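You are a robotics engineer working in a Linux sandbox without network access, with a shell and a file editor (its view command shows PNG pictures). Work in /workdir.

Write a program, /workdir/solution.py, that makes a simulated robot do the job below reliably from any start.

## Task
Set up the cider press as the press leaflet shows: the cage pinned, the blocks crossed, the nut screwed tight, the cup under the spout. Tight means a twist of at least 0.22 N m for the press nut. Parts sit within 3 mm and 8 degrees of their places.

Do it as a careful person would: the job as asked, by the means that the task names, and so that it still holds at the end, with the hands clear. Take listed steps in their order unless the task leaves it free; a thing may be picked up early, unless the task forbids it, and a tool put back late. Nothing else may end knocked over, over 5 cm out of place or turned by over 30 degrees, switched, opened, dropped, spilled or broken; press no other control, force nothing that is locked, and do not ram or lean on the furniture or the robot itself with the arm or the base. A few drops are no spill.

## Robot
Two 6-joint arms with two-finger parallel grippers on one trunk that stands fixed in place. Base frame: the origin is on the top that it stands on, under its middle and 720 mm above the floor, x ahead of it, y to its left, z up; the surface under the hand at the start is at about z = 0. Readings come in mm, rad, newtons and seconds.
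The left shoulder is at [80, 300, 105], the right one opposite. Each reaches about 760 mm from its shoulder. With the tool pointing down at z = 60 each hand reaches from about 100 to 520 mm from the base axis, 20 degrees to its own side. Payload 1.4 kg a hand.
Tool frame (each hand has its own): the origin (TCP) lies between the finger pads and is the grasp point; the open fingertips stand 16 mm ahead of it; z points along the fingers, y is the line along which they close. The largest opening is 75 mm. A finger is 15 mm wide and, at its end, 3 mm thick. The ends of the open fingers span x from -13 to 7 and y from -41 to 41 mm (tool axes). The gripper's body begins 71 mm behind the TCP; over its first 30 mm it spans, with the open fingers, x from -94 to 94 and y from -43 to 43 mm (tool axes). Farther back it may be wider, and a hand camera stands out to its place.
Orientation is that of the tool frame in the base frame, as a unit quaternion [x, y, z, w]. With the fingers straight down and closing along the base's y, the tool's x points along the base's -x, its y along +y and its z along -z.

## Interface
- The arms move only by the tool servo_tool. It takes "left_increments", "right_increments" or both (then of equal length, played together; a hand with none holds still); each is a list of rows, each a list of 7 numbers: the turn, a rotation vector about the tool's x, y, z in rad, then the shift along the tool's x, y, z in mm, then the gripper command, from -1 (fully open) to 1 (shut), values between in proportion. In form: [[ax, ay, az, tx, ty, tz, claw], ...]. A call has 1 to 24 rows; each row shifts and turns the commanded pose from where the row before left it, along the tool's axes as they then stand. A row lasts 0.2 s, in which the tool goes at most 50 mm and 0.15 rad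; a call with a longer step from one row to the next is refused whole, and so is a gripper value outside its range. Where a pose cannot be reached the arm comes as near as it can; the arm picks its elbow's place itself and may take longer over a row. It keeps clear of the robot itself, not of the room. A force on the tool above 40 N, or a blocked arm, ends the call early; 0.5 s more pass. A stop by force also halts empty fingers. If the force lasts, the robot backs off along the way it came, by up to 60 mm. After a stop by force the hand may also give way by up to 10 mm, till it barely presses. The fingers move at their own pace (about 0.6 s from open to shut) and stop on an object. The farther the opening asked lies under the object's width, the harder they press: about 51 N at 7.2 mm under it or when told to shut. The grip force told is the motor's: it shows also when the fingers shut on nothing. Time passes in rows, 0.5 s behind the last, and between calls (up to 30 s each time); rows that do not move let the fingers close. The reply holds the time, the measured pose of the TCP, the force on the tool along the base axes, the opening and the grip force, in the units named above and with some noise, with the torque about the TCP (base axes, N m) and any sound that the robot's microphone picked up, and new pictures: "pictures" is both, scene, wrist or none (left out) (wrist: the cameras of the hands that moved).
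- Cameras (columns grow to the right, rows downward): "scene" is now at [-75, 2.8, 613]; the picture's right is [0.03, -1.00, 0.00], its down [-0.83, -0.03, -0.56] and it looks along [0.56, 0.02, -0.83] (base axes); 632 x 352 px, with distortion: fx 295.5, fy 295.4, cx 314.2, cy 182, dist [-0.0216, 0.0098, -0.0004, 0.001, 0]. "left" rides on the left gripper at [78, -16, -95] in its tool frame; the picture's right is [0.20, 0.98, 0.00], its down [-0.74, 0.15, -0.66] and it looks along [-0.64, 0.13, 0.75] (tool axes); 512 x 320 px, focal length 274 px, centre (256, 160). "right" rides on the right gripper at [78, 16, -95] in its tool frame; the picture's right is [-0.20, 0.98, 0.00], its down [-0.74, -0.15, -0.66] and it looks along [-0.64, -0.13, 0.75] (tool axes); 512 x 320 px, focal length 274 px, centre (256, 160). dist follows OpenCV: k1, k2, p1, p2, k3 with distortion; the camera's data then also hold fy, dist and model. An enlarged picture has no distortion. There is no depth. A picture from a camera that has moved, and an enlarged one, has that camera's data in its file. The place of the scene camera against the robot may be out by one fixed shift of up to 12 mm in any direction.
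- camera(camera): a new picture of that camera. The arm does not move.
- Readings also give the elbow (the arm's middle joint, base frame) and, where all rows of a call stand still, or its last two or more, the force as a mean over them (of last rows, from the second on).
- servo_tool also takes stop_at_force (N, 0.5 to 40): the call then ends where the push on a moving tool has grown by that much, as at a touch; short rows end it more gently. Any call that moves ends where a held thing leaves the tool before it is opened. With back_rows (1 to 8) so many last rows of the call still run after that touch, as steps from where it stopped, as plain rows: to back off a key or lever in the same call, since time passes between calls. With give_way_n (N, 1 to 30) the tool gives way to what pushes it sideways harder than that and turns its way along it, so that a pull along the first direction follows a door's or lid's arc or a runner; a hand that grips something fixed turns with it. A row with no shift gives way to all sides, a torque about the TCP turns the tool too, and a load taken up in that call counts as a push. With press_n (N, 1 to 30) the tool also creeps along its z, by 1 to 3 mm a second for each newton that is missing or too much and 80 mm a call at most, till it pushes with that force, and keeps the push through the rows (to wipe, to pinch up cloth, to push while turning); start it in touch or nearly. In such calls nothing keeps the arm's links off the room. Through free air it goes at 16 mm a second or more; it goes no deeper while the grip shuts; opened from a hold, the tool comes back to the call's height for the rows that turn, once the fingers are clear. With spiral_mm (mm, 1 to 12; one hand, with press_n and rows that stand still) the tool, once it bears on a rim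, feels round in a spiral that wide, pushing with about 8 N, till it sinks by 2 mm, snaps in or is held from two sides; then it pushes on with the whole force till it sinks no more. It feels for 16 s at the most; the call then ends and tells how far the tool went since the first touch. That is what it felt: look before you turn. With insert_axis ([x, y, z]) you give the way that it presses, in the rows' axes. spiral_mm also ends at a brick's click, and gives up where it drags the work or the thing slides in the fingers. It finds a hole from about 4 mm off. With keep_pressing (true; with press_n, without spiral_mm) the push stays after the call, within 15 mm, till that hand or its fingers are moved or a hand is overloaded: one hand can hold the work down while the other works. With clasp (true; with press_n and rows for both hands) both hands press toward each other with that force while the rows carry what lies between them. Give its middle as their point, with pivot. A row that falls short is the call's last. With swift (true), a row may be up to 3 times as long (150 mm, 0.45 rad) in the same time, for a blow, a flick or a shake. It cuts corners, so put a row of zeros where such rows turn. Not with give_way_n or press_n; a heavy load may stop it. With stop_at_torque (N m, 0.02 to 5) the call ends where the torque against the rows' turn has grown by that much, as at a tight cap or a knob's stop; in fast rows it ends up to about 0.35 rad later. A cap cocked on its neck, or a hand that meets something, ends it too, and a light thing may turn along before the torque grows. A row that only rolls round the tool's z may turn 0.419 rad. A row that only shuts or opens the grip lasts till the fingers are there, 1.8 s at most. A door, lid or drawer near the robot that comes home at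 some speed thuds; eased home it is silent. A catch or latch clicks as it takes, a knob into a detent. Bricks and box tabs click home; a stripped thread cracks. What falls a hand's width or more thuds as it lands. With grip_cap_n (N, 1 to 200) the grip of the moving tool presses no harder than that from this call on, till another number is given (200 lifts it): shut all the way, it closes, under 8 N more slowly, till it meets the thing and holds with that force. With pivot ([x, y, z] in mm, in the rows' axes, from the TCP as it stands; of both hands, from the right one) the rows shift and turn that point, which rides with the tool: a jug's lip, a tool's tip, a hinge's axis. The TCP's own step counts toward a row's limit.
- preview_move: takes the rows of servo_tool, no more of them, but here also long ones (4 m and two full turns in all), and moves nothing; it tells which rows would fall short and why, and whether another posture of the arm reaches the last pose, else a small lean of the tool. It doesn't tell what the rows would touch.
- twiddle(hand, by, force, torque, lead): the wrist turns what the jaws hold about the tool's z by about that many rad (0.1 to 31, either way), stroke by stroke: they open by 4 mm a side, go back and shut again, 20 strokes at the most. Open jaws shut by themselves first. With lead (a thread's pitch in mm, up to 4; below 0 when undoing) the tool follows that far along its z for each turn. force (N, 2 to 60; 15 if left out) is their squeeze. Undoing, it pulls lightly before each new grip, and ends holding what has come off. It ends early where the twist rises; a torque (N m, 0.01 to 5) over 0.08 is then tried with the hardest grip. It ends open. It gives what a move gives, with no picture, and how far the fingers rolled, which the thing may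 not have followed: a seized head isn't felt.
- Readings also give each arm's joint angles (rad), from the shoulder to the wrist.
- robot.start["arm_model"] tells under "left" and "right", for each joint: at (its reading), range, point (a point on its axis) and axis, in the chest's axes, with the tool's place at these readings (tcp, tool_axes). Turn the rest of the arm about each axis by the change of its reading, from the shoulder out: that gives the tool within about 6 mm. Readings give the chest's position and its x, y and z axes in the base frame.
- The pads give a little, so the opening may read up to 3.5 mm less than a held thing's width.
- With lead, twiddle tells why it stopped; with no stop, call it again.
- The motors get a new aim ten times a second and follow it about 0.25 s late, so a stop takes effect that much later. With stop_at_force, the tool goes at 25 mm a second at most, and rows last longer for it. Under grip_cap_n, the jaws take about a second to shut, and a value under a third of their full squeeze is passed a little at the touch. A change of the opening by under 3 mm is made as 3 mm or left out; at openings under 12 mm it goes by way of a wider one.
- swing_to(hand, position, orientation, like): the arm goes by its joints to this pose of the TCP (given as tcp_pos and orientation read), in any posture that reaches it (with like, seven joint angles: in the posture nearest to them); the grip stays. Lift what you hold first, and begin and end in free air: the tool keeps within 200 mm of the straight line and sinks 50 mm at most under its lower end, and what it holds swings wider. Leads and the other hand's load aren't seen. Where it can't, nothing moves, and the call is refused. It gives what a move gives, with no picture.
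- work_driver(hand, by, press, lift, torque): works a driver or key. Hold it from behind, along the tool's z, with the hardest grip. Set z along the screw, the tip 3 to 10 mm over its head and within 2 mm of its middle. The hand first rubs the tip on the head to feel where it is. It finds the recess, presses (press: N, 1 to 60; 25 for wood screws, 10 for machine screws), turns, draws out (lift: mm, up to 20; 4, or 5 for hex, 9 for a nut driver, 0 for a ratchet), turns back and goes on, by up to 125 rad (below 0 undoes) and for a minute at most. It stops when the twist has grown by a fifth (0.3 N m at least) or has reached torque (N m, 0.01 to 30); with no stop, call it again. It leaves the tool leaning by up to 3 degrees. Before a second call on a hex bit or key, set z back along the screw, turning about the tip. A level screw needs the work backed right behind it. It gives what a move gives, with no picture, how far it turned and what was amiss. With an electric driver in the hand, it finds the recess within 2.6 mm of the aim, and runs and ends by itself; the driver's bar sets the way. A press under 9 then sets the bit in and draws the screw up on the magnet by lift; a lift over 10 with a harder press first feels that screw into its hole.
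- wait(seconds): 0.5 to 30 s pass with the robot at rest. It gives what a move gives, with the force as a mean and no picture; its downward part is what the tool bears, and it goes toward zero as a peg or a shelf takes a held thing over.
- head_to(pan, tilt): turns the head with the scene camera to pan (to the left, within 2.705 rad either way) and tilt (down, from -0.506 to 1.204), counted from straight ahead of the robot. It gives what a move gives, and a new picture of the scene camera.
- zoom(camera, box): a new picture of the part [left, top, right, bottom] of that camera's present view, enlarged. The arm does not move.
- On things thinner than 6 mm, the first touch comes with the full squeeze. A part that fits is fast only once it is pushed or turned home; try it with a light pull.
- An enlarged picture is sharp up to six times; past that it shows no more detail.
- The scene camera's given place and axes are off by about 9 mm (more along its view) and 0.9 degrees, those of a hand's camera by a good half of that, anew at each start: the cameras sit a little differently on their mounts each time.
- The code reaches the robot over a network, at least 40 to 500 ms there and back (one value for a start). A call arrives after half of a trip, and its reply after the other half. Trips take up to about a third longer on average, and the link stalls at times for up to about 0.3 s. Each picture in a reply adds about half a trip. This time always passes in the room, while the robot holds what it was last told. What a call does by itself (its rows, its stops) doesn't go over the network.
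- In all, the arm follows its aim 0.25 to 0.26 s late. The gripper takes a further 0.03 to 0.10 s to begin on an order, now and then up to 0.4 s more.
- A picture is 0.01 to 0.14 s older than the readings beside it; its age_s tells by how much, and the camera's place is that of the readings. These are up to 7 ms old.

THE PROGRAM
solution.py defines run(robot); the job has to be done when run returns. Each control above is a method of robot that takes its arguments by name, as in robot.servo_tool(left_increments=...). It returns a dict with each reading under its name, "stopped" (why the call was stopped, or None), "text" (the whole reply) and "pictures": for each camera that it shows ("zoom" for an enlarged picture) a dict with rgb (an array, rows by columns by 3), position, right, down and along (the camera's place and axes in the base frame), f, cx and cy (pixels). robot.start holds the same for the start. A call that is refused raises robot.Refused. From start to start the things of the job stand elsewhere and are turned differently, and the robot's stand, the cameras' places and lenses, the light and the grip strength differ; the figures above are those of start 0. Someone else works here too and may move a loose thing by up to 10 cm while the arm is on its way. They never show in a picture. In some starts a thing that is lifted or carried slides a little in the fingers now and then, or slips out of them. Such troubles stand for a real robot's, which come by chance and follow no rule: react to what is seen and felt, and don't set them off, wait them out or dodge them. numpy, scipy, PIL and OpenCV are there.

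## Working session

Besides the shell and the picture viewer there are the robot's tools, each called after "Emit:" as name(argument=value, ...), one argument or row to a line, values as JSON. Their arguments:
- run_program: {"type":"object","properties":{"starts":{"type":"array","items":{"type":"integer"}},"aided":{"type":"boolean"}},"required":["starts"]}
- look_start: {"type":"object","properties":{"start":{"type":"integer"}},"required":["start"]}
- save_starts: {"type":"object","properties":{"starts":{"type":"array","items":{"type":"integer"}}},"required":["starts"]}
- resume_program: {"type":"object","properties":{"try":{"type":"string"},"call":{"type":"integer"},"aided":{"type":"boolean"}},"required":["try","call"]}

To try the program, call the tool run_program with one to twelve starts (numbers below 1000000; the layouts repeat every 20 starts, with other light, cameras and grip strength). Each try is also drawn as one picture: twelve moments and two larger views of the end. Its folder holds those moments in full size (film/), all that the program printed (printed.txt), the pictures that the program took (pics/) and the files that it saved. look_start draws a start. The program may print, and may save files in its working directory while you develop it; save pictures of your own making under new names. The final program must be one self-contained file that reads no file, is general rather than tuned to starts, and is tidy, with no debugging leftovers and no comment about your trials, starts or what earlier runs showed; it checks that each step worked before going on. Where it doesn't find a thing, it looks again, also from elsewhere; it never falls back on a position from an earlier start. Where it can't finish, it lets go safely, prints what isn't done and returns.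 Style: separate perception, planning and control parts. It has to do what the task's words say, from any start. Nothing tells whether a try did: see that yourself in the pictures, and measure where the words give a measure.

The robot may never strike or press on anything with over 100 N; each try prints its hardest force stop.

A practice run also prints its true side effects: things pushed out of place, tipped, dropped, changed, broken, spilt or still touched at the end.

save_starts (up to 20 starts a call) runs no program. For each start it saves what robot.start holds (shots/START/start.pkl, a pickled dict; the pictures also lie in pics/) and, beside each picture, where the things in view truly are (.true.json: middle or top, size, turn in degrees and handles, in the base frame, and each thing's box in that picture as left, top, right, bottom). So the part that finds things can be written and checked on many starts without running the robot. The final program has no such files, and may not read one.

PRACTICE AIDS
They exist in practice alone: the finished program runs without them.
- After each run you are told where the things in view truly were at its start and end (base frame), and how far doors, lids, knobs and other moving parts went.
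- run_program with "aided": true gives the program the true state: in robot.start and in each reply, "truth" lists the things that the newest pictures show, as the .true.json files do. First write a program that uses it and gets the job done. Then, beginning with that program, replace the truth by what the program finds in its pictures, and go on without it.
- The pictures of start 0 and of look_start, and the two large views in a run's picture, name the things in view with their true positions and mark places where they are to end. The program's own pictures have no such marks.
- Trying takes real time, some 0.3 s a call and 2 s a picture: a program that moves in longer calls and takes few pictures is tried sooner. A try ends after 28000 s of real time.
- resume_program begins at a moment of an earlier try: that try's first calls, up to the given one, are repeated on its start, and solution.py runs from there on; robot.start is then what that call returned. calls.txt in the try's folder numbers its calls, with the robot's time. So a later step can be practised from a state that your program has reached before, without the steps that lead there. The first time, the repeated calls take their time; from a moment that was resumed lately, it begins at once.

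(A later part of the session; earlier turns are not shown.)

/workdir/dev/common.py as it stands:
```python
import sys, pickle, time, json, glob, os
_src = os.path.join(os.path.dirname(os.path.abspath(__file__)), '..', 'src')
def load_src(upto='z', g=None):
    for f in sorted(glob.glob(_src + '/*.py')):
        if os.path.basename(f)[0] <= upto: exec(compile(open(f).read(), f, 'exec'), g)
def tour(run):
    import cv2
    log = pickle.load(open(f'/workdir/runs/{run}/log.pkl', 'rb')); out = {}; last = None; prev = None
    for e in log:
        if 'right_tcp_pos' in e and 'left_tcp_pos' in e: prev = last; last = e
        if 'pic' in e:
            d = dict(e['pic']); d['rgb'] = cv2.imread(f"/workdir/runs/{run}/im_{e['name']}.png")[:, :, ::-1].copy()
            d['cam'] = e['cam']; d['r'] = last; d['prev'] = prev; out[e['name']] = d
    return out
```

```bash
cd /workdir; cat src/d_search.py; sed -n 303,308p src/g_plan.py
```

```text
# ======================================================================================
# Perception: searching the table for a shape
# ======================================================================================

TEMPLATE_POINTS, EDGE_LEVELS = 42, 6


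@functools.lru_cache(None)
def template(shape, direction):
    """Points on the edges that show from a direction, about the shape's centre, and the edges' directions."""
    toward = unit(direction)
    eye_at = shape.centre + 700 * toward
    shown, outline = shown_edges(shape, eye_at)
    along = (shape.b - shape.a)[shown]
    lengths = np.linalg.norm(np.cross(along, toward), axis=1) * (shape.weight * np.where(outline, 1, 0.6))[shown]
    k, share = spread_over(lengths, lengths.sum() / 160)
    points = shape.a[shown[k]] + share[:, None] * along[k]
    seen = np.nonzero(~shape.solids.hide(points, eye_at, -0.6))[0]
    chosen = seen[np.linspace(0, len(seen) - 1, TEMPLATE_POINTS).astype(int)]
    return points[chosen] - shape.centre, along[k[chosen]]


class TopView:
    """A picture's edges, laid on level planes over a box of a floor; arrays are indexed by x, then y."""

    def __init__(self, picture, eye, box, cell, contrast, floor):
        self.picture, self.eye, self.cell, self.box, self.floor = picture, eye, cell, np.array(box, float), floor
        self.eye_at = eye[:3, 3] - floor * UP
        self.cells = ((self.box[1] - self.box[0]) / cell).astype(int) + 1
        self.rim = 52 if cell < 4 else 40
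        corner, size = self.box[0] - self.rim * cell, self.cells + 2 * self.rim
        heights = np.arange(0, min(45 * cell, 0.55 * self.eye_at[2]) + cell, cell)
        spots = corner + cell * np.arange(size.max())[:, None]
        spots = [self.eye_at[:2] + (spots - self.eye_at[:2]) * self.eye_at[2] / (self.eye_at[2] - z) for z in heights]
        ends = np.array([s[n, [0, 1]] for s in (spots[0], spots[-1]) for n in (0, size - 1)])
        origin, fine = np.maximum(ends.min(0), corner - 200), cell / 2
        self.size = tuple(((np.minimum(ends.max(0), corner + size * cell + 200) - origin) / fine).astype(int)[::-1])
        self.index = [[np.round((s[:size[a], a] - origin[a]) / fine).astype(int) for a in (0, 1)] for s in spots]
        lens = np.array([[picture.f, 0, picture.middle[0]], [0, picture.f, picture.middle[1]], [0, 0, 1]])
        self.to_picture = lens @ eye[:3, :3].T @ np.column_stack([[0, fine, 0], [fine, 0, 0], [*origin, 0] - self.eye_at])
        blur = 0.3 * fine * picture.f / norm([*self.box.mean(0), 0] - self.eye_at)
        flat = self.flattened(cv2.GaussianBlur(picture.channels, (0, 0), blur), cv2.BORDER_REPLICATE)
        maps = [np.clip(m * EDGE_LEVELS / 0.85 + 1.2, 0, EDGE_LEVELS).astype(np.uint8) for m in edge_maps(flat, 2, contrast)]
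        self.layers = np.array([[m.take(i, 0, mode="clip").take(k, 1, mode="clip") for m in maps] for i, k in self.index])

    def flattened(self, image, border):
        return cv2.warpPerspective(image, self.to_picture, self.size, borderMode=border,
                                   flags=cv2.WARP_INVERSE_MAP | cv2.INTER_LINEAR)

    def erase(self, solids):
        """Lets what these solids cover in the picture count neither for nor against a shape."""
        free = np.ones((self.picture.height, self.picture.width), np.uint8)
        for pixels, depth in zip(*self.picture.project(self.eye, solids.corners)):
            if depth.min() > 20:
                outline = cv2.convexHull(pixels.astype(np.int32))
                cv2.fillConvexPoly(free, outline, 0)
                cv2.polylines(free, [outline], True, 0, 5)
        free = self.flattened(free, cv2.BORDER_CONSTANT)
        for layer, (i, k) in zip(self.layers, self.index):
            keep = free.take(i, 0, mode="clip").take(k, 1, mode="clip")
            layer *= keep
            layer += 2 - 2 * keep

    def search(self, shape, turns, count):
        """The likeliest few poses of a shape that touches the floor in one of these orientations."""
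        heights = [-((shape.hull - shape.centre) @ R[2]).min() for R in turns]
        tiles = np.ceil(self.cells * self.cell / max(0.42 * self.eye_at[2], 100)).astype(int)
        cuts = [np.linspace(0, cells, n + 1).astype(int) for cells, n in zip(self.cells, tiles)]
        found = []
        for (i0, i1), (k0, k1) in itertools.product(*(zip(c, c[1:]) for c in cuts)):
            windows = np.lib.stride_tricks.sliding_window_view(self.layers, (i1 - i0, k1 - k0), (2, 3))
            middle = self.box[0] + self.cell * np.array([i0 + i1, k0 + k1]) / 2
            for R, z in zip(turns, heights):
                toward = unit(self.eye_at - [*middle, z])
                points, along = (v @ R.T for v in template(shape, tuple(np.round(4 * toward @ R))))
                along = along[:, :2] - along[:, 2:] * toward[:2] / toward[2]
                i, k = np.round(points[:, :2] / self.cell).astype(int).clip(-self.rim, self.rim).T + self.rim
                layer = np.round((points[:, 2] + z) / self.cell).astype(int).clip(0, len(windows) - 1)
                score = windows[layer, sectors(along * [1, -1]), i + i0, k + k0].sum(0, dtype=np.uint8)
                for value, k, i in peaks(score, 1 if len(turns) > 3 else 3, 4):
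                    found.append((value, np.array([*(self.box[0] + self.cell * np.array([i + i0, k + k0])), z]), R))
        poses = []
        for _, centre, R in sorted(found, key=lambda f: -f[0])[:60 * count]:
            T = pose(centre + self.floor * UP - R @ shape.centre, R)
            moves = [np.linalg.norm(apply(T - other, shape.hull), axis=1).max() for other in poses]
            if min(moves, default=np.inf) > 0.17 * shape.radius + 8 and sum(m < shape.radius for m in moves) < 3:
                poses.append(T)
            if len(poses) == count:
                break
        return poses


@functools.lru_cache(None)
def orientations(kind, tilted):
    """The ways that a thing of this kind may stand: level, or tilted by a board's edge."""
    fineness = kind.cell * (3.2 if tilted else 2.2) / kind.shape.levers[2]
    count = math.ceil(2 * np.pi / kind.folds / fineness) if kind.folds else 1
    yaws = [rz(2 * np.pi * n / count / max(kind.folds, 1)) for n in range(count)]
    if not tilted:
        return [R for R in yaws if kind is not LEAFLET or R[0, 0] > 0.5]
    rings = round(kind.lean / max(0.14, 5 / kind.shape.radius))
    return [rot(kind.lean * ring / (rings + 0.3) * rz(a)[0]) @ R for ring in range(1, rings + 1)
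            for a in np.arange(6 * ring) * np.pi / (3 * ring) for R in yaws]


@functools.lru_cache(None)
def fallen_orientations(kind):
    """The ways that a thing of this kind may lie after a fall."""
    count = math.ceil(2 * np.pi * kind.shape.radius / (2.6 * kind.cell))
    leans = [np.eye(3)] + [rot(0.22 * rz(a)[0]) for a in np.arange(4) * np.pi / 2]
    return [rz(2 * np.pi * n / count) @ lean @ facing_down(down) for down in kind.falls for lean in leans for n in range(count)]


def variances(shift, turn):
    return np.diag(np.concatenate([np.broadcast_to(shift, 3), np.broadcast_to(turn, 3)]) ** 2.0)


def about(centre, cov):
    """The covariance of a pose's twist, from that of a twist about a point of it."""
    A = adjoint(pose(centre))
    return A @ cov @ A.T


def sighting_cov(shape, T, eye, across, along, turn):
    """A covariance that is wide along the line of sight."""
    ray = unit(apply(inv(T), eye[:3, 3]) - shape.centre)
    cov = variances(across, turn)
    cov[:3, :3] += along ** 2 * np.outer(ray, ray)
    return about(shape.centre, cov)


class Finder:
    """Searches one picture for things that lie within a box, on floors at these heights."""

    def __init__(self, picture, eye, box, blockers, floors=(0,)):
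        self.picture, self.eye, self.box, self.floors = picture, eye, box, floors
        self.blockers, self.views = list(blockers), {}

    def view(self, kind, floor):
        key = (kind.cell, kind.contrast, floor)
        if key not in self.views:
            self.views[key] = TopView(self.picture, self.eye, self.box, *key)
            self.views[key].erase(Solids.joined([solids for solids, _ in self.blockers]))
        return self.views[key]

    def explain(self, solids):
        self.blockers.append((solids, -0.3))
        for view in self.views.values():
            view.erase(solids)

    def fit(self, kind, T):
        """The fit near a pose, with its evidence: the match, lowered where little shows or the colour is wrong."""
        turn = 0.02 + 3.5 / kind.shape.radius if kind in PARTS else [0.01, 0.01, 0.03]
        cov = sighting_cov(kind.shape, T, self.eye, 3 if kind in PARTS else 5, 12, turn)
        fit = Fit(kind.shape, T, self.picture, self.eye, cov, self.blockers, shifts=False)
        fit.evidence = fit.score * min(1.0, 0.5 + 0.75 * fit.seen * min(1.0, fit.samples.framed + 0.3))
        if fit.match and kind.colour and not kind.colour(*fit.samples.tint(self.picture)):
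            fit.evidence *= 0.7
        if kind.lean:
            fit.evidence -= min(0.07 * (tilt(fit.pose) / kind.lean) ** 2, 0.08)
        return fit

    def mark(self, kind, T):
        return mark_shows(kind, T, self.picture, self.eye, self.blockers)

    def best(self, kind, known, tilted, fallen):
        """The best fit of a kind, apart from those at the known places."""
        fit = self.best_of(kind, known, orientations(kind, False))
        if tilted and kind.lean and fit.evidence < 0.68:
            fit = max(fit, self.best_of(kind, known, orientations(kind, True)), key=lambda f: f.evidence)
        fits = [fit]
        if fallen and kind.falls:
            fits.append(self.best_of(kind, known, fallen_orientations(kind)))
        elif kind in BOARDS:
            fits += [self.fit(kind, fit.pose @ pose(R=rz(n * np.pi / 2))) for n in (1, 2, 3)]
        elif kind is PRESS:
            turned = [fit.pose @ pose(R=rz(a)) for a in np.radians(np.arange(0, 360, 2))]
            fits = [self.fit(kind, max(turned, key=lambda T: self.mark(kind, T)))]
        return max(fits, key=lambda f: f.evidence)

    def best_of(self, kind, known, turns):
        count = 14 if kind in BOARDS or len(turns) > 300 else 7
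        fits = [self.fit(kind, T) for floor in self.floors for T in self.view(kind, floor).search(kind.shape, turns, count)]
        for fit, place in itertools.product(fits, known):
            centre = apply(fit.pose, kind.shape.centre)
            if norm(np.cross(unit(centre - self.eye[:3, 3]), place - centre)) < 14:
                fit.evidence = 0.0
        return max(fits, key=lambda f: f.evidence)
        stance = pose(R=world.pose(thing)[:3, :3] if lying else None)
        stance = shifted(stance, -apply(stance, shape.centre) * [1, 1, 0] - apply(stance, shape.hull)[:, 2].min() * UP)
        foot = shape.skin[apply(stance, shape.skin)[:, 2] < 5][::3]
        regions = ([290, 40, 0], 3), ([250, -330, 0], 5), (world.centre(thing) * [1, 1, 0], 6)
        for turn in turns(12)[:12 if lying else 12 // (thing.kind.folds or 12)]:
            taken = []
```

```bash
cd /workdir; cat src/e_world.py
```

```text
# ======================================================================================
# Perception: one estimate of the cameras, the arms' errors and the things
# ======================================================================================

class Filter:
    """A Kalman filter over named poses and vectors. A pose's error is a twist in its own axes.
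    A linear function of the errors is a list of terms (name, matrix)."""

    def __init__(self):
        self.value, self.slot, self.cov = {}, {}, np.zeros((0, 0))

    def add(self, key, value, cov):
        if key not in self.slot:
            self.slot[key] = slice(len(self.cov), len(self.cov) + len(cov))
            self.cov = np.pad(self.cov, (0, len(cov)))
        self.value[key] = value
        self.fade(key, 0.0, cov)

    def fade(self, key, keep, cov):
        """Keeps a share of an error and adds an independent one."""
        slot = self.slot[key]
        self.cov[slot] *= keep
        self.cov[:, slot] *= keep
        self.cov[slot, slot] += cov

    def matrix(self, terms):
        H = np.zeros((len(terms[0][1]), len(self.cov)))
        for key, block in terms:
            H[:, self.slot[key]] += block
        return H

    def shake(self, terms, cov):
        """Adds one error that several values share; the terms tell what it does to each."""
        G = self.matrix([(key, block.T) for key, block in terms])
        self.cov += G.T @ cov @ G

    def spread(self, terms):
        H = self.matrix(terms)
        return H @ self.cov @ H.T

    def redefine(self, key, value, terms):
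        A = np.eye(len(self.cov))
        A[self.slot[key]] = self.matrix(terms)
        self.value[key], self.cov = value, A @ self.cov @ A.T

    def update(self, terms, information, drive):
        """Takes in a measurement of the terms; `drive` is its information times its value."""
        H = self.matrix(terms)
        shared = self.cov @ H.T
        gain = shared @ np.linalg.inv(np.eye(len(H)) + information @ H @ shared)
        step, cov = gain @ drive, self.cov - gain @ information @ shared.T
        self.cov = (cov + cov.T) / 2
        for key, value in self.value.items():
            change = step[self.slot[key]]
            self.value[key] = moved(value, change) if value.ndim == 2 else value + change


class Thing:
    def __init__(self, kind):
        self.kind, self.shape, self.hand = kind, kind.shape, None
        self.lost, self.fallen = False, False  # not where it was believed to be; slipped out of the fingers
        self.fitted, self.turns = kind is PRESS, 0.0  # a part of the press; how far it has been screwed on
        self.seated = False  # its height and level are known from what it lies on
        self.share, self.shown = 0.0, False  # how much of it the last picture could show, and whether it did
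        self.misses = 0  # pictures in a row that lacked it
        self.evidence, self.doubted = 1.0, False  # how well it showed when found; a better find may take its place


def read_pose(readings, hand):
    return pose(readings[hand + "_tcp_pos"], Rotation.from_quat(readings[hand + "_orientation"]).as_matrix())


def error_basis(q):
    """How offsets, gain errors and sag turn into errors of the joint angles."""
    sag = np.zeros((6, 3))
    sag[1, 0], sag[2, 1], sag[3, 2] = math.sin(q[1]), math.sin(q[1] + q[2]), math.sin(q[1] + q[2] + q[3])
    return np.hstack([np.eye(6), np.diag(q - [0, 0.4, 1.4, 1, np.pi / 2, 0]), sag])


class World:
    """Where everything truly is, as far as the readings and the pictures tell."""

    PLAY, JOINT_ERRORS = variances(0.7, 0.0035), np.diag([0.025] * 6 + [0.012] * 9) ** 2

    def __init__(self, start):
        self.filter, self.things, self.told_mount, self.told_shift = Filter(), [], {}, {hand: [] for hand in SIDE}
        self.read, self.q, self.gap, self.head = {}, {}, {}, np.array(start["pictures"]["scene"]["position"])
        self.filter.add("scene", np.eye(4), variances(11.0, 0.012))
        for hand in SIDE:
            turn = read_pose(start, hand)[:3, :3].T @ Picture(start["pictures"][hand], hand).told[:3, :3]
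            self.told_mount[hand] = pose(CAMERA_AT * [1, SIDE[hand], 1], turn)
            self.filter.add((hand, "mount"), self.told_mount[hand], variances([3.5, 3.5, 5], 0.007))
            self.filter.add((hand, "joints"), np.zeros(15), self.JOINT_ERRORS)
            self.filter.add((hand, "play"), np.zeros(6), self.PLAY)
        self.take(start)

    def take(self, readings):
        for hand in SIDE:
            self.gap[hand] = readings[hand + "_finger_gap"]
            self.arm_at(hand, read_pose(readings, hand), np.delete(readings[hand + "_joint angles"], 2))

    def take_picture(self, picture):
        """A hand's picture tells where that arm has come to rest, but for a fixed shift against its readings."""
        hand = picture.camera
        T = picture.told @ inv(self.told_mount[hand])
        self.told_shift[hand].append((T - self.read[hand])[:3, 3])
        self.arm_at(hand, shifted(T, -np.median(self.told_shift[hand], axis=0)), self.q[hand])

    def arm_at(self, hand, T, q):
        way = twist_between(self.read.get(hand, T), T)
        way = norm(way[:3]) + 150 * norm(way[3:])
        keep = math.exp(-way / 150) * (0.97 if way > 1 else 1)
        self.filter.value[hand, "play"] *= keep
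        self.filter.fade((hand, "play"), keep, (1 - keep ** 2) * self.PLAY)
        exact = inverse(hand, T)
        self.read[hand], self.q[hand] = T, q if exact is None or abs(exact - q).max() > 0.1 else exact

    # ---- the arms

    def joint_error(self, hand, q):
        return error_basis(q) @ self.filter.value[hand, "joints"]

    def joints(self, hand):
        return self.q[hand] + self.joint_error(hand, self.q[hand])

    def tool(self, hand):
        return moved(forward(hand, self.joints(hand)), self.filter.value[hand, "play"])

    def joints_to_read(self, hand, q):
        return q - self.joint_error(hand, q - self.joint_error(hand, q))

    def pose_to_read(self, hand, T):
        """What the arm reads when its tool is truly at a pose."""
        q = inverse(hand, moved(T, -self.filter.value[hand, "play"]))
        return self.read[hand] @ inv(self.tool(hand)) @ T if q is None else forward(hand, self.joints_to_read(hand, q))

    def tool_terms(self, hand, q=None):
        q = self.joints(hand) if q is None else q
        frames = link_frames(hand, q)
        return [((hand, "joints"), joint_twists(hand, frames) @ error_basis(q)), ((hand, "play"), adjoint(frames[-1]))]

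    def doubt(self, hand, q=None):
        """The standard error of the tool's place, now or in another posture."""
        A = adjoint(inv(self.tool(hand) if q is None else forward(hand, q)))[:3]
        return math.sqrt(np.linalg.eigvalsh(self.filter.spread([(key, A @ J) for key, J in self.tool_terms(hand, q)]))[2])

    def distrust(self, hand):
        """Takes in that an arm may not be where it is believed to be."""
        self.filter.fade((hand, "joints"), 1.0, 0.15 * self.JOINT_ERRORS)

    def robot_solids(self, hands=SIDE):
        return Solids.joined([solids for hand in hands for solids in (
            arm_solids(hand, self.joints(hand)), gripper_solids(hand, round(self.gap[hand])).at(self.tool(hand)))])

    # ---- the cameras

    def eye(self, picture):
        if picture.camera == "scene":
            return picture.told @ self.filter.value["scene"]
        return self.tool(picture.camera) @ self.filter.value[picture.camera, "mount"]

    def eye_terms(self, picture):
        own = adjoint(self.eye(picture))
        if picture.camera == "scene":
            return [("scene", own)]
        return self.tool_terms(picture.camera) + [((picture.camera, "mount"), own)]

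    # ---- the things

    def of_kind(self, *kinds):
        return [thing for thing in self.things if thing.kind in kinds]

    def pose(self, thing):
        T = self.filter.value[thing]
        return self.tool(thing.hand) @ T if thing.hand else T

    def centre(self, thing):
        return apply(self.pose(thing), thing.shape.centre)

    def solids(self, thing):
        return thing.shape.solids.at(self.pose(thing))

    def seen_terms(self, thing, picture):
        """The twist of a thing against a picture's eye, in the thing's axes."""
        A = adjoint(inv(self.pose(thing)))
        carried = self.tool_terms(thing.hand) if thing.hand else []
        return ([(thing, np.eye(6))] + [(key, A @ J) for key, J in carried]
                + [(key, -A @ J) for key, J in self.eye_terms(picture)])

    def slack(self, thing, shift, turn=None):
        """A covariance for a thing's pose; a held thing turns about the pads. A round thing's spin is left as it is."""
        turn = shift / thing.shape.levers if turn is None else np.ones(3) * turn
        pivot = apply(inv(self.filter.value[thing]), PAD) if thing.hand else thing.shape.centre
        return about(pivot, variances(shift, turn * [1, 1, 1 if thing.kind.folds else 1e-3]))

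    def loosen(self, thing, shift, turn=None):
        free = np.array([1, 1, 0.1, 0.1, 0.1, 1]) if thing.seated else np.ones(6)
        self.filter.fade(thing, 1.0, self.slack(thing, shift, turn) * np.outer(free, free))

    def jolt(self, shift, turn):
        """The press may have slid on the table, with all that is fitted to it."""
        for press in self.of_kind(PRESS):
            terms = [(thing, adjoint(inv(self.pose(thing)) @ self.pose(press))) for thing in self.things if thing.fitted]
            self.filter.shake(terms, variances([shift, shift, 0], [0, 0, turn]))

    def add(self, kind, T):
        thing = Thing(kind)
        self.filter.add(thing, T, self.slack(thing, 30, 0.15))
        self.things.append(thing)
        return thing

    def turn_frame(self, thing, spin):
        """Names a thing's pose anew, after a known turn or one that leaves it the same."""
        self.filter.redefine(thing, self.filter.value[thing] @ spin, [(thing, adjoint(inv(spin)))])

    def attach(self, thing, hand, grip):
        """From now on the thing rides with the tool, which aimed at this pose on it; the fingers have centred it."""
        off = apply(inv(self.tool(hand)) @ self.pose(thing) @ grip, PAD) - PAD
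        in_hand = pose(off * [1, 0, 1]) @ inv(grip)
        thing.hand, thing.fitted, thing.seated, thing.evidence, thing.doubted = hand, False, False, 1.0, False
        A = adjoint(inv(in_hand) @ pose(PAD))
        self.filter.add(thing, in_hand, A @ variances([1.3, 0.5, 1.3], [0.02, 0.03, 0.03]) @ A.T)

    def detach(self, thing):
        T = self.pose(thing)
        terms = [(thing, np.eye(6))] + [(key, adjoint(inv(T)) @ J) for key, J in self.tool_terms(thing.hand)]
        thing.hand = None
        self.filter.redefine(thing, T, terms)
        self.loosen(thing, 0.7, 0.02)

    def measure(self, terms, fit, picture, floor=0.25):
        """Takes in a fit. The floor stands for the errors of the shape itself."""
        shape, eye = fit.shape, self.eye(picture)
        depth = norm(apply(fit.pose, shape.centre) - eye[:3, 3])
        error = sighting_cov(shape, fit.pose, eye, floor, floor * depth / shape.radius, 1.5 * floor / shape.levers)
        soften = np.linalg.inv(np.eye(6) + fit.information @ error)
        self.filter.update(terms, soften @ fit.information, soften @ fit.drive)

    def ground(self, points):
        boards = [self.solids(board) for board in self.of_kind(*BOARDS)]
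        return Solids.joined(boards).top_under(points) if boards else np.zeros(len(points))

    def touch_down(self, thing, ground, error):
        """Takes in that a thing touches a ground, which is given as a function of points."""
        T = self.pose(thing)
        points = apply(T, thing.shape.skin)
        gaps = points[:, 2] - ground(points)
        lowest = (adjoint(inv(pose(points[gaps.argmin()]))) @ adjoint(T))[2:3]
        self.filter.update([(thing, lowest)], np.array([[error ** -2]]), np.array([-gaps.min() * error ** -2]))

    def seat(self, thing, press, height):
        """Takes in that a thing lies level at a height over the foot of the press."""
        T, information = inv(self.pose(press)) @ self.pose(thing), np.diag(np.array([0.3, 0.004, 0.004]) ** -2)
        terms = [(thing, adjoint(pose(R=T[:3, :3]))[2:5]), (press, -adjoint(pose(-T[:3, 3]))[2:5])]
        self.filter.update(terms, information, information @ [height - T[2, 3], T[1, 2], -T[0, 2]])
        thing.seated = True

    def rest(self, thing):
        """Takes in that a thing rests on the table, on a board or in a pin holder."""
        self.touch_down(thing, lambda points: 6.0, 8.0)
        T = self.pose(thing)
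        points = apply(T, thing.shape.skin[thing.shape.skin[:, 2] < 5])
        heights = np.array([self.ground(points + [x, y, 0]) for x, y in ((0, 0), (8, 0), (-8, 0), (0, 8), (0, -8))])
        if thing.kind not in PARTS:
            height, errors = 0.0, [0.3, 0.002, 0.002]
        elif thing.kind is PIN and tilt(T) < 0.3:
            height, errors = BOARD_TOP, [1.0, 0.02, 0.02]
        elif np.ptp(heights) < 2 and tilt(T) < 0.14:
            height, errors = heights.mean(), [4.0, 0.012, 0.012]
        else:
            return self.touch_down(thing, lambda points: self.ground(points).clip(max=17), 5.0)
        information = np.diag(np.array(errors) ** -2.0)
        self.filter.update([(thing, adjoint(pose(R=T[:3, :3]))[2:5])], information,
                           information @ [height - T[2, 3], T[1, 2], -T[0, 2]])
```

```bash
cd /workdir; sed -n 130,433p src/b_shapes.py
```

```text
        P = np.array(profile, float)
        angles = np.linspace(*arc, steps + 1)
        along = np.diff(P[:, :2], axis=0)
        normals = unit(np.stack([along[:, 1], -along[:, 0]], 1))
        half = (angles[1] - angles[0]) / 2

        def turned(r, z, a):
            return np.array([r * math.cos(a), r * math.sin(a), z])

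        centre = np.array([*at, 0.0])
        for a, b in zip(angles, angles[1:]):
            for i, (r, z, weight) in enumerate(P):
                if 0 < i < len(P) - 1 and weight:
                    mean = r * (1 + half ** 2 / 3)
                    self.edge(centre + turned(mean, z, a), centre + turned(mean, z, b),
                              turned(*normals[i - 1], a + half), turned(*normals[i], a + half), weight, look)
                if i < len(P) - 1 and outline and normals[i, 0] > 0.6 and abs(along[i, 1]) > 3.5:
                    self.edge(centre + turned(r, z, a), centre + turned(*P[i + 1, :2], a),
                              turned(*normals[i], a - half), turned(*normals[i], a + half), outline, look, True)

    def finish(self):
        self.rows = rows = np.array(self.rows, float).reshape(-1, 15)
        self.a, self.b, self.n1, self.n2 = (rows[:, i:i + 3] for i in (0, 3, 6, 9))
        self.weight, self.look, self.smooth = rows[:, 12], rows[:, 13].astype(int), rows[:, 14] > 0
        self.solids = Solids.around(self.clouds, self.slack)
        every = np.vstack(self.clouds)
        self.hull = every[ConvexHull(every).vertices]
        self.centre = (every.min(0) + every.max(0)) / 2
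        self.radius = np.linalg.norm(every - self.centre, axis=1).max()
        self.levers = levers(every - self.centre)
        k, share = spread_over(np.linalg.norm(self.b - self.a, axis=1), 4.0)
        self.skin = np.vstack([self.hull, self.a[k] + share[:, None] * (self.b - self.a)[k]])
        return self


class Group:
    """Several shapes, each at its pose, taken as one."""

    def __init__(self, members):
        self.a, self.b = (np.vstack([apply(T, getattr(s, end)) for s, T in members]) for end in "ab")
        self.n1, self.n2 = (np.vstack([getattr(s, n) @ T[:3, :3].T for s, T in members]) for n in ("n1", "n2"))
        self.weight, self.look, self.smooth = (np.hstack([getattr(s, name) for s, _ in members])
                                               for name in ("weight", "look", "smooth"))
        self.solids = Solids.joined([s.solids.at(T) for s, T in members])
        self.centre = self.a.mean(0)
        self.radius = np.linalg.norm(self.a - self.centre, axis=1).max()
        self.levers = levers(self.a - self.centre)


FLOOR, POMACE, SPINDLE_TOP = 50.5, 108.2, 209.0
EYE_X, LOW_EYE, HIGH_EYE, PIN_SHAFT, KNOB_Y = 86.8, (40.7, 55.3), (57.2, 72.3), 39.1, 34.0
BOARD_TOP, TIP = 10.0, 16.0
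PAD = np.array([1.0, 0.0, 12.0])  # the middle of the pads' grip, in tool axes


def spout_shape(s):
    for y in (9.1, -12):
        s.box(-125, -101, y, y + 2.9, 45.2, 58.5, look=RED, weights=(1, 1, 1), skip=(1,))
    s.box(-125, -101, -9.1, 9.1, 45.2, FLOOR, look=RED, weights=(1, 0, 1), skip=(0, 1, 2))
    return s.finish()


def press_shape():
    """The spindle is the z axis and the spout points along -x."""
    s = Shape()
    s.lathe([(0, 45, 0), (99.9, 45, 0.7), (101, 60.35, 0.7), (99.35, 63.1, 0.6), (95.9, 60.8, 0.5), (95.2, FLOOR, 0),
             (0, FLOOR, 0)], look=RED, arc=(-3.017, 3.017), steps=40)
    s.cylinder(98, 0, 50, r1=99)
    for a in np.radians(np.arange(-150, 151, 30)):
        s.solid([[r * math.cos(a + b), r * math.sin(a + b), z]
                 for b in (-0.25, 0.25) for r in (99.5, 101) for z in (50, 60.5)], slack=2)
    s.lathe([(90, FLOOR, 0), (63.2, FLOOR, 0.7), (63.2, 104, 1), (59.1, POMACE, 0.5), (0, POMACE, 0)], steps=40)
    s.cylinder(63.2, FLOOR, 104)
    s.cylinder(63.2, 104, POMACE, r1=59.1)
    s.lathe([(0, POMACE, 0), (5.6, POMACE, 0), (5.6, 203, 0), (3.85, SPINDLE_TOP, 1), (0, SPINDLE_TOP, 0)], steps=24)
    s.cylinder(5.6, POMACE, 203, slack=1)
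    s.cylinder(5.6, 203, SPINDLE_TOP, r1=3.85, slack=2)
    return spout_shape(s)


def eyes_shape(s, eye_foot, eye_top):
    for side in (1, -1):
        s.lathe([(0, eye_foot, 0), (8.14, eye_foot, 1), (8.14, eye_top, 1), (5.05, eye_top, 0.5), (4, eye_top - 1.5, 0)],
                at=(side * EYE_X, 0), look=DARK, steps=20)
        s.cylinder(8.14, eye_foot, eye_top, (side * EYE_X, 0))
        s.solid([[side * x, y, z] for x, y in ((77, 4), (74, 21), (92, 7), (85, 3)) for z in (eye_foot, eye_top)])
    return s.finish()


def half_shape(eye_foot, eye_top):
    """The cage's axis is the z axis, the staves stand at y > 0 and the eyes lie on the x axis."""
    s = Shape()
    for a in np.radians(np.arange(10, 180, 20)):
        s.box(65.25, 75.27, -9.84, 9.84, 0, 85, at=pose(R=rz(a)), weights=(0.3, 0.6, 1), bevel=0.3)
    angles = np.linspace(0.02, np.pi - 0.02, 19)
    rim = np.column_stack([np.cos(angles), np.sin(angles), 0 * angles])
    for foot, top in ((10, 23.5), (50, 63.6)):
        for a, b in zip(rim, rim[1:]):
            s.edge(76.7 * a + foot * UP, 76.7 * b + foot * UP, a + b, -UP, 1, DARK, True)
            s.edge(75.2 * a + top * UP, 75.2 * b + top * UP, a + b, 0.02 * UP - a - b, 1, DARK, True)
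        for a in np.radians(np.arange(20, 170, 20)):
            s.solid([[r * math.cos(a + b), r * math.sin(a + b), z]
                     for b in (-0.175, 0.175) for r in (75.5, 77.2) for z in (foot, top)])
    return eyes_shape(s, eye_foot, eye_top)


def pin_shape():
    s = Shape()
    s.lathe([(0, 53.3, 0), (8.5, 53.3, 1), (8.5, 68.45, 1), (7, 70, 1), (0, 70, 0)], steps=20)
    s.lathe([(0, PIN_SHAFT, 0), (6.65, PIN_SHAFT, 1), (6.65, 53.3, 0), (0, 53.3, 0)], steps=20)
    s.lathe([(0, 0, 0), (2, 0, 0.7), (3.16, 2.5, 0), (3.16, PIN_SHAFT, 0), (0, PIN_SHAFT, 0)], steps=20)
    s.cylinder(8.5, 53.3, 69.3)
    s.cylinder(6.65, PIN_SHAFT, 53.3)
    s.cylinder(3.16, 0, PIN_SHAFT, r1=3.2)
    return s.finish()


def lid_shape():
    """The straight side runs along the x axis; the knob stands at y > 0."""
    s = Shape()
    arc = [(62.46 * math.cos(a), 62.46 * math.sin(a)) for a in np.linspace(0.0152, np.pi - 0.0152, 21)]
    notch = [(-7.9, 0.95), (-7.9, 7.9), (7.9, 7.9), (7.9, 0.95)]
    s.prism(arc + notch, 0, 11.1, weights=(0.5, 1, 1), solid=False)
    for piece in (arc[:10] + notch[3:], arc[11:] + notch[:1], arc[9:12] + notch[1:3]):
        s.solid([[x, y, z] for x, y in piece for z in (0, 11.1)])
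    s.lathe([(20, 11.1, 0), (7.45, 11.1, 0.7), (7.45, 28.6, 1), (6.34, 31, 0.6), (0, 31, 0)], at=(0, KNOB_Y), steps=20)
    s.cylinder(7.45, 11.1, 29.2, (0, KNOB_Y))
    return s.finish()


def block_shape():
    s = Shape()
    s.box(-44, 44, -11, 11, 0, 22, weights=(0.5, 1, 1), bevel=0.3)
    return s.finish()


def plate_shape():
    s = Shape()
    s.box(-45, 45, -24, 24, 0, 12, weights=(0.7, 1, 1), bevel=0.3, look=RED)
    s.lathe([(20, 12, 0), (7, 12, 1), (7, 0, 0)], steps=20)
    return s.finish()


def washer_shape():
    s = Shape()
    s.lathe([(0, 0.4, 0), (17.44, 0.4, 0.6), (17.44, 9.7, 1), (7.3, 9.7, 1), (7.3, 0, 0)], steps=24)
    s.cylinder(17.6, 0, 10)
    return s.finish()


def nut_shape():
    """The wings lie along the x axis."""
    s = Shape()
    s.lathe([(0, 0.4, 0), (15.44, 0.4, 0.6), (15.44, 25.1, 1), (6, 25.1, 0.7), (6, 0, 0)], steps=24, look=DARK)
    s.cylinder(15.6, 0, 25.5)
    for a in (0, np.pi):
        s.box(15, 40, -4.8, 4.8, 11.25, 22.3, at=pose(R=rz(a)), weights=(1, 1, 1), look=DARK, bevel=0.3, skip=(3,))
    return s.finish()


def cup_shape():
    s = Shape()
    s.lathe([(0, 0.2, 0), (22.8, 0.2, 0.2), (26.1, 4.6, 0.4), (27.9, 38, 0.7), (25.1, 38, 1), (25, 3.3, 0.6), (0, 3.3, 0)],
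            steps=24, outline=0.6)
    s.cylinder(24, 0, 3)
    for a in np.arange(10) * np.pi / 5:
        s.solid([[r * math.cos(a + b), r * math.sin(a + b), z] for b in (-0.315, 0.315)
                 for r, z in ((25.9, 3), (26.6, 3), (26, 38), (28.2, 38))], slack=0.5)
    return s.finish()


def cage_board_shape():
    s = Shape()
    s.box(-124.5, 124.5, -149.5, 149.5, 0, BOARD_TOP, weights=(0.5, 0, 1))
    for at in PIN_HOLDERS:
        s.lathe([(20, BOARD_TOP, 0), (10.9, BOARD_TOP, 0.5), (10.9, 43.1, 1), (5, 44, 0)], at=at, steps=16)
        s.cylinder(10.9, BOARD_TOP, 43.5, at)
    return s.finish()


def block_board_shape():
    s = Shape()
    s.box(-139.5, 139.5, -134.5, 134.5, 0, BOARD_TOP, weights=(0.5, 0, 1))
    for y in (54.5, 114.5):
        s.box(83, 138.4, y - 3.8, y + 3.8, BOARD_TOP, 17, weights=(1, 2, 2))
    return s.finish()


def leaflet_shape():
    s = Shape()
    s.box(0, 1.5, -211, 211, 0, 302.5, at=pose([-96, 0, 3.6], ry(0.527)), weights=(1, 1, 1), solid=False)
    s.box(-94, 97.6, -211, 211, 0, 1.5, weights=(0, 0, 1))
    s.solid([[x, y, z] for x, z in ((-96, 3.6), (56, 265), (58, 263), (50, 3.6)) for y in (-211, 211)], slack=4)
    return s.finish()


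def finger_shape(side):
    """In tool axes, with the gripper shut. The sections are z, front x, inner y, outer y and back x."""
    s = Shape()
    sections = [(TIP, 6.7, 0.27, 2.83, -4), (2.4, 7.1, 0.17, 5.04, -16.1), (-11.8, 7.25, 1.05, 7.53, -29.1),
                (-32, 7.5, 2.28, 15.8, -47.5), (-46, 7.4, 3.1, 21.8, -60.1)]
    rings = [np.array([[front, side * inner, z], [front, side * outer, z], [back, side * outer, z], [back, side * inner, z]])
             for z, front, inner, outer, back in sections]
    for n, (A, B) in enumerate(zip(rings, rings[1:])):
        faces = [side * np.cross(B[k] - A[(k + 1) % 4], B[(k + 1) % 4] - A[k]) for k in range(4)]
        for k in range(4):
            s.edge(A[k], B[k], faces[k - 1], faces[k], 1, DARK, True)
            if n == 0:
                s.edge(A[k], A[(k + 1) % 4], faces[k], UP, 2, DARK, True)
        s.solid(np.vstack([A, B]), slack=(0, 0.5, 1.5, 2)[n])
    s.solid([[x, side * y, z] for x, z in ((7.5, -46), (7.5, -70), (-93, -70), (-93, -47), (-55, -38))
             for y in (3, 27)], slack=3)
    return s.finish()


def palm_solids(hand):
    """In tool axes: the finger rails, the motor, and the camera on its stalk."""
    s = Shape()
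    s.brick((-94, 8), (-45, 45), (-62, -90), slack=3)
    s.cylinder(30, -145, -90, (-44, 0), slack=4)
    s.brick((-20, 85), sorted((6 * SIDE[hand], -22 * SIDE[hand])), (-113, -128), slack=5)
    s.brick((74, 108), sorted((SIDE[hand], -33 * SIDE[hand])), (-97, -130), slack=5)
    return s.finish().solids


def link_solids():
    """The solids that ride with each of the first five joints, in that joint's frame."""
    links = [Shape() for _ in range(5)]
    links[0].brick((-38, 55), (-42, 42), (-60, 36), slack=5)
    links[1].brick((-26, 26), (-30, 30), (30, 200), slack=8)
    links[1].brick((-36, 36), (-46, 46), (185, 300), slack=8)
    links[2].brick((-88, 20), (-36, 36), (-30, 75), slack=8)
    links[2].brick((-84, -36), (-26, 26), (75, 210), slack=8)
    links[2].brick((-92, -28), (-38, 38), (200, 277), slack=8)
    links[3].brick((-85, 34), (-38, 38), (0, 104), slack=6)
    links[4].brick((-42, 42), (-33, 33), (-32, 30), slack=6)
    return [s.finish().solids for s in links]


def stand_solids():
    """The feet of both arms and the column of the head."""
    s = Shape()
    for y in (300, -300):
        s.brick((22, 98), (y - 101, y + 101), (0, 5), slack=2)
        s.brick((22, 98), (y - 40, y + 40), (0, 60), slack=4)
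    s.cylinder(50, 0, 20, slack=5)
    s.solid([[x + dx, y, z] for x, z in ((0, 0), (-110, 480)) for dx in (-45, 35) for y in (-40, 40)], slack=10)
    return s.finish().solids


PIN_HOLDERS = ((-94.5, -109.5), (-39.5, -109.5))
FINGERS = {side: finger_shape(side) for side in (1, -1)}
PALMS = {hand: palm_solids(hand) for hand in SIDE}
LINKS = link_solids()
STAND = stand_solids()


def fingers_shape(gap):
    return Group([(FINGERS[side], pose([0, side * gap / 2, 0])) for side in (1, -1)])


@functools.lru_cache(64)
def gripper_solids(hand, gap):
    return Solids.joined([fingers_shape(gap).solids, PALMS[hand]])


def arm_solids(hand, q):
    return Solids.joined([link.at(F) for link, F in zip(LINKS, link_frames(hand, q))])


class Kind:
    """A sort of thing.

    weight: in N, where it bends the arm; folds: how often it looks the same in a full turn (0: it is round);
    lean: how far it may tilt on a board's edge;
    falls: its directions that may point down after a fall; mark: the edges that tell it from a look-alike;
    colour: a test on its brightness, redness and yellowness against its surroundings;
    cell and contrast: how coarsely it is searched for.
    """

    def __init__(self, name, shape, weight=0.0, folds=1, count=1, lean=0.0, falls=(), mark=None, colour=None,
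                 cell=3.0, contrast=0.05):
        self.name, self.shape, self.weight, self.folds, self.count = name, shape, weight, folds, count
        self.lean, self.falls, self.mark, self.colour, self.cell, self.contrast = lean, falls, mark, colour, cell, contrast


HALF_FALLS = ((0, 1, 0), (0, -1, -0.1), (0, 0, 1))
PRESS = Kind("press", press_shape(), mark=spout_shape(Shape()))
LEAFLET = Kind("leaflet", leaflet_shape(), colour=lambda b, r, y: b - r - y > 0.3, cell=6.0, contrast=0.25)
LOW_HALF = Kind("low-eyed half", half_shape(*LOW_EYE), 1.8, lean=0.3, falls=HALF_FALLS, mark=eyes_shape(Shape(), *LOW_EYE))
HIGH_HALF = Kind("high-eyed half", half_shape(*HIGH_EYE), 1.8, lean=0.3, falls=HALF_FALLS, mark=eyes_shape(Shape(), *HIGH_EYE))
PIN = Kind("pin", pin_shape(), folds=0, count=2, falls=[(1, 0, -0.1)], colour=lambda b, r, y: math.hypot(r, y) > 0.15)
LID = Kind("lid", lid_shape(), count=2, lean=0.2, falls=[(0, -0.6, 0.8)])
BLOCK = Kind("block", block_shape(), folds=2, count=4, lean=0.26, falls=[(1, 0, 0)], colour=lambda b, r, y: abs(r) > 0.08)
PLATE = Kind("plate", plate_shape(), 3.8, folds=2, lean=0.3, colour=lambda b, r, y: r > 0.3)
WASHER = Kind("washer", washer_shape(), 0.6, folds=0, lean=0.65, falls=[(1, 0, 0)],
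              colour=lambda b, r, y: math.hypot(r, y) > 0.15)
NUT = Kind("nut", nut_shape(), 1.7, folds=2, lean=0.5, falls=[(0, 1, 0), (0, 0, 1)], colour=lambda b, r, y: b < -0.25)
CUP = Kind("cup", cup_shape(), folds=0, lean=0.45, falls=[(1, 0, -0.05), (0, 0, 1)])
CAGE_BOARD = Kind("cage board", cage_board_shape())
BLOCK_BOARD = Kind("block board", block_board_shape())
HALVES, BOARDS = (HIGH_HALF, LOW_HALF), (CAGE_BOARD, BLOCK_BOARD)
PARTS = HALVES + (PLATE, NUT, CUP, BLOCK, LID, WASHER, PIN)
KINDS = (PRESS, LEAFLET) + PARTS + BOARDS
```

```bash
cd /workdir; cat dev/show.py | head -60; cat runs/014_start63/printed.txt | head -40; cat runs/014_start68/printed.txt | head -40
```

```text
"""show.py RUN [from to]: lists the calls and events of a recorded try"""
import sys; sys.path.insert(0,'/workdir/dev')
from common import *
load_src('z', globals())
from dims import KINDS as TK
np.set_printoptions(precision=1, suppress=True, linewidth=170)
TRUE={'low-eyed cage half':LOW_HALF,'high-eyed cage half':HIGH_HALF,'locking pin':PIN,'half-moon lid':LID,'pressing block':BLOCK,'thrust plate':PLATE,'thrust washer':WASHER,'tasting cup':CUP,'press nut':NUT,'cider press':PRESS}
CENTRE={k.name:np.array(TK[n][1],float) for n,k in TRUE.items() if n in TK}
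CENTRE.update({'press':np.array([-12.0,0,104.5]),'nut':np.array([0,0,13.]),'cup':np.array([0,0,19.]),'pin':np.array([0,0,35.]),'washer':np.array([0,0,5.]),'plate':np.array([0,0,6.]),'block':np.array([0,0,11.])})
BY={k.name:k for k in KINDS}; NAME={k.name:n for n,k in TRUE.items()}
def true_of(truth,kind,c):
    ts=[t for t in truth if t['name']==NAME.get(kind)]
    return min(ts,key=lambda t:norm(np.array(t['centre'])-c),default=None)
def load(run): return pickle.load(open(f'/workdir/runs/{run}/log.pkl','rb'))
def v(x,d=0): return '('+' '.join('%.*f'%(d,a) for a in x)+')'
def line(i,c):
    name,kw,r=c; s='%3d'%i+(' '+name[:6] if name!='servo_tool' else '')
    for h in SIDE:
        if h+'_increments' in kw and 'refused' not in r:
            R=np.array(kw[h+'_increments']); s+=' t%.0f %s n%d d%.1f %s F%s g%.1f'%(r['clock'],h[0],len(R),norm(R[:,3:6].sum(0)),v(r[h+'_tcp_pos'],1),v(r[h+'_ft_force']),r[h+'_finger_gap'])
            if os.environ.get('TQ'): s+=' M%s a%.3f'%(v(r[h+'_wrist_torque'],2),heading(read_pose(r,h)))
    s+=''.join(' %s=%s'%(k[:9],x) for k,x in kw.items() if 'incr' not in k and k not in('box','camera'))
    if r.get('stopped'): s+=' STOP '+r['stopped'][:90]
    if 'refused' in r: s+=' REFUSED '+r['refused']
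    if r.get('text'): s+=' '.join(l for l in r['text'].split('\n') if 'sound' in l or 'heard' in l)[:100]
    return s
def seen(e,r):
    out=[]
    if e['op']=='observe' and len(e['args'])>1 and len(e['args'][1])<8:
        for f in e['args'][1]:
            if f['thing'] is None: continue
            n,T,h,lost=e['after'][f['thing']][:4]; c=apply(T,CENTRE[n]); tr=true_of(r.get('truth',[]),n,c)
            out.append('%s%s%s%s %s'%(n[:4],'*'*bool(h),'' if f in e['result'] else '?','L'*bool(lost),v(c-tr['centre'],1)+(' t%.0f/%d'%(np.degrees(tilt(T)),tr['tilt']) if tr['tilt'] or tilt(T)>0.03 else '') if tr else '@'+v(c)))
    return ' '.join(out)
if __name__=='__main__':
    LOG,EV=load(sys.argv[1]); a,b=(int(x) for x in sys.argv[2:4]) if len(sys.argv)>3 else (0,-1)
    for i,c in enumerate(LOG):
        es=[e for e in EV if e['call']==i]
        if a<=i<=b: print(line(i,c),' '.join(seen(e,c[2]) for e in es if e['tag']=='op'))
        for e in es:
            if (e['tag'][0]=='!' and not any(o['tag'][0]=='!' for o in es[:es.index(e)]) or e['tag'][0]=='>' and (b>0 or e['tag'] not in('>let_go','>withdraw','>land','>review'))) and (b<0 or a<=i<=b):
                print(('\n' if e['tag']=='>do' and b<0 else ' ')+'%d%s'%(i,e['tag']),e.get('label','').replace('the ','') if e['tag']!='>lower' else '',end='' if b<0 else '\n')
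    print()
Trouble: the lid is not where it was.
Trouble: the nut slipped out of the fingers.
Trouble: no nut is found within reach.
Trouble: no nut is found within reach.
Trouble: no nut is found within reach.
Trouble: no nut is found within reach.
Trouble: no nut is found within reach.
Trouble: no nut is found within reach.
Not done: the press nut, the cup.
Trouble: there is no room for the fingers at the washer.
Trouble: the washer did not follow the finger.
Trouble: the washer is not where it was.
Trouble: the washer is not where it was.
Trouble: no washer is found within reach.
Trouble: the washer is not where it was.
Trouble: the washer cannot be put down as it is held.
Not done: the washer, the press nut, the cup.
```

```bash
cd /workdir/dev; export OMP_NUM_THREADS=1 OPENBLAS_NUM_THREADS=1; python3 show.py 014_start63 | tail -12 | cut -c1-600; cat state.py; cat look.py | head -50
```

```text
360>do right lower block 360>take block right 3.5 via 368>lower  380>take block right 1.4 388>lower 
410>do far upper block 410>take block right 1.9 420>lower 
445>do near upper block 445>take block right 3.3 via 456>lower  470>take block left 1.2 485>lower 
520>do thrust plate 520>take plate right 0.6 531>lower 
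556>do washer 556>take washer right 1.6 564>lower 
588>do press nut 588>take nut right 0.3 599>lower  600!lower nut slipped out of fingers 600>recover 
611>do press nut 611>look_again nut 611>look_for nut 645!do no nut is found within reach 645>recover  655>look_again nut 655>look_for nut
689>do press nut 689>look_again nut 689>look_for nut 725!do no nut is found within reach 725>recover 
735>do press nut 735>look_again nut 735>look_for nut 769!do no nut is found within reach 769>recover  779>look_again nut 779>look_for nut
814>do press nut 814>look_again nut 814>look_for nut 850!do no nut is found within reach 850>recover 
860>do press nut 860>look_again nut 860>look_for nut 895!do no nut is found within reach 895>recover 
905>do press nut 905>look_again nut 905>look_for nut 940!do no nut is found within reach 940>recover  950>leave 
"""state(run, call): the job's estimate at a logged moment, on the kinematic stand-in"""
import sys; sys.path.insert(0,'/workdir/dev')
exec(open('/workdir/dev/fake.py').read().split("if __name__")[0])
def state(run,call):
    LOG,EV=pickle.load(open(f'/workdir/runs/{run}/log.pkl','rb')); sid=int(run.split('start')[1])%20
    R,J=setup(sid); W=J.world; W.things=[]
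    ops=[e for e in EV if e['tag']=='op' and e['call']<=call]; e=ops[-1]
    for n,T,h,lost,fitted,tn,fallen in e['after']:
        t=W.add(BY[n],T); t.lost,t.fitted,t.turns=lost,fitted,tn
    for h in SIDE:
        if 'joints' in e: W.filter.value[h,'joints']=e['joints'][h]; continue
        A,b=[],[]
        for o in ops[-120:]:
            r=next(c[2] for c in LOG[o['call']::-1] if h+'_tcp_pos' in c[2]); q=inverse(h,read_pose(r,h)); q2=inverse(h,o['tools'][h])
            if q is not None and q2 is not None: A.append(error_basis(q)); b.append(q2-q)
        A=np.vstack(A); b=np.hstack(b); W.filter.value[h,'joints']=np.linalg.solve(A.T@A+0.3*np.eye(15),A.T@b)
    for h in SIDE: R.T[h]=forward(h,PARK); W.arm_at(h,R.T[h],PARK)
    W.filter.cov*=1e-4
    return R,J,LOG,EV
"""look.py RUN calls..: montage of pictures with the LOGGED estimate drawn in (fast). SC, COLS, MOST env; a call 'sN' shows the survey ending at N"""
from perc import *
run=sys.argv[1]; R=Replay(run); ims=[]
for a in sys.argv[2:]:
    i=int(a.lstrip('s')); c,d=list(R.reply(i)['pictures'].items())[0]
    P=merged_picture([R.reply(k)['pictures']['zoom'] for k in range(i-6,i+1)]) if a[0]=='s' else Picture(d,'scene' if c=='zoom' else c)
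    e=[e for e in R.EV if 'op' in e and e['call']<=i][-1]; eye=e.get('eye') if e['call']==i else None
    th=[(BY[r[0]].shape,r[1]) for r in e['after'] if not r[3] or os.environ.get('LOST')]
    sc=float(os.environ.get('SC',1.25))*(0.7 if a[0]=='s' else 1)
    im=overlay(None,P,sc,th,eye if eye is not None else P.told,int(os.environ.get('MOST',130)) if eye is not None else 0)
    cv2.putText(im,a,(3,16),0,0.6,(0,255,255),2); ims.append(im)
montage(ims,int(os.environ.get('COLS',2)))
```

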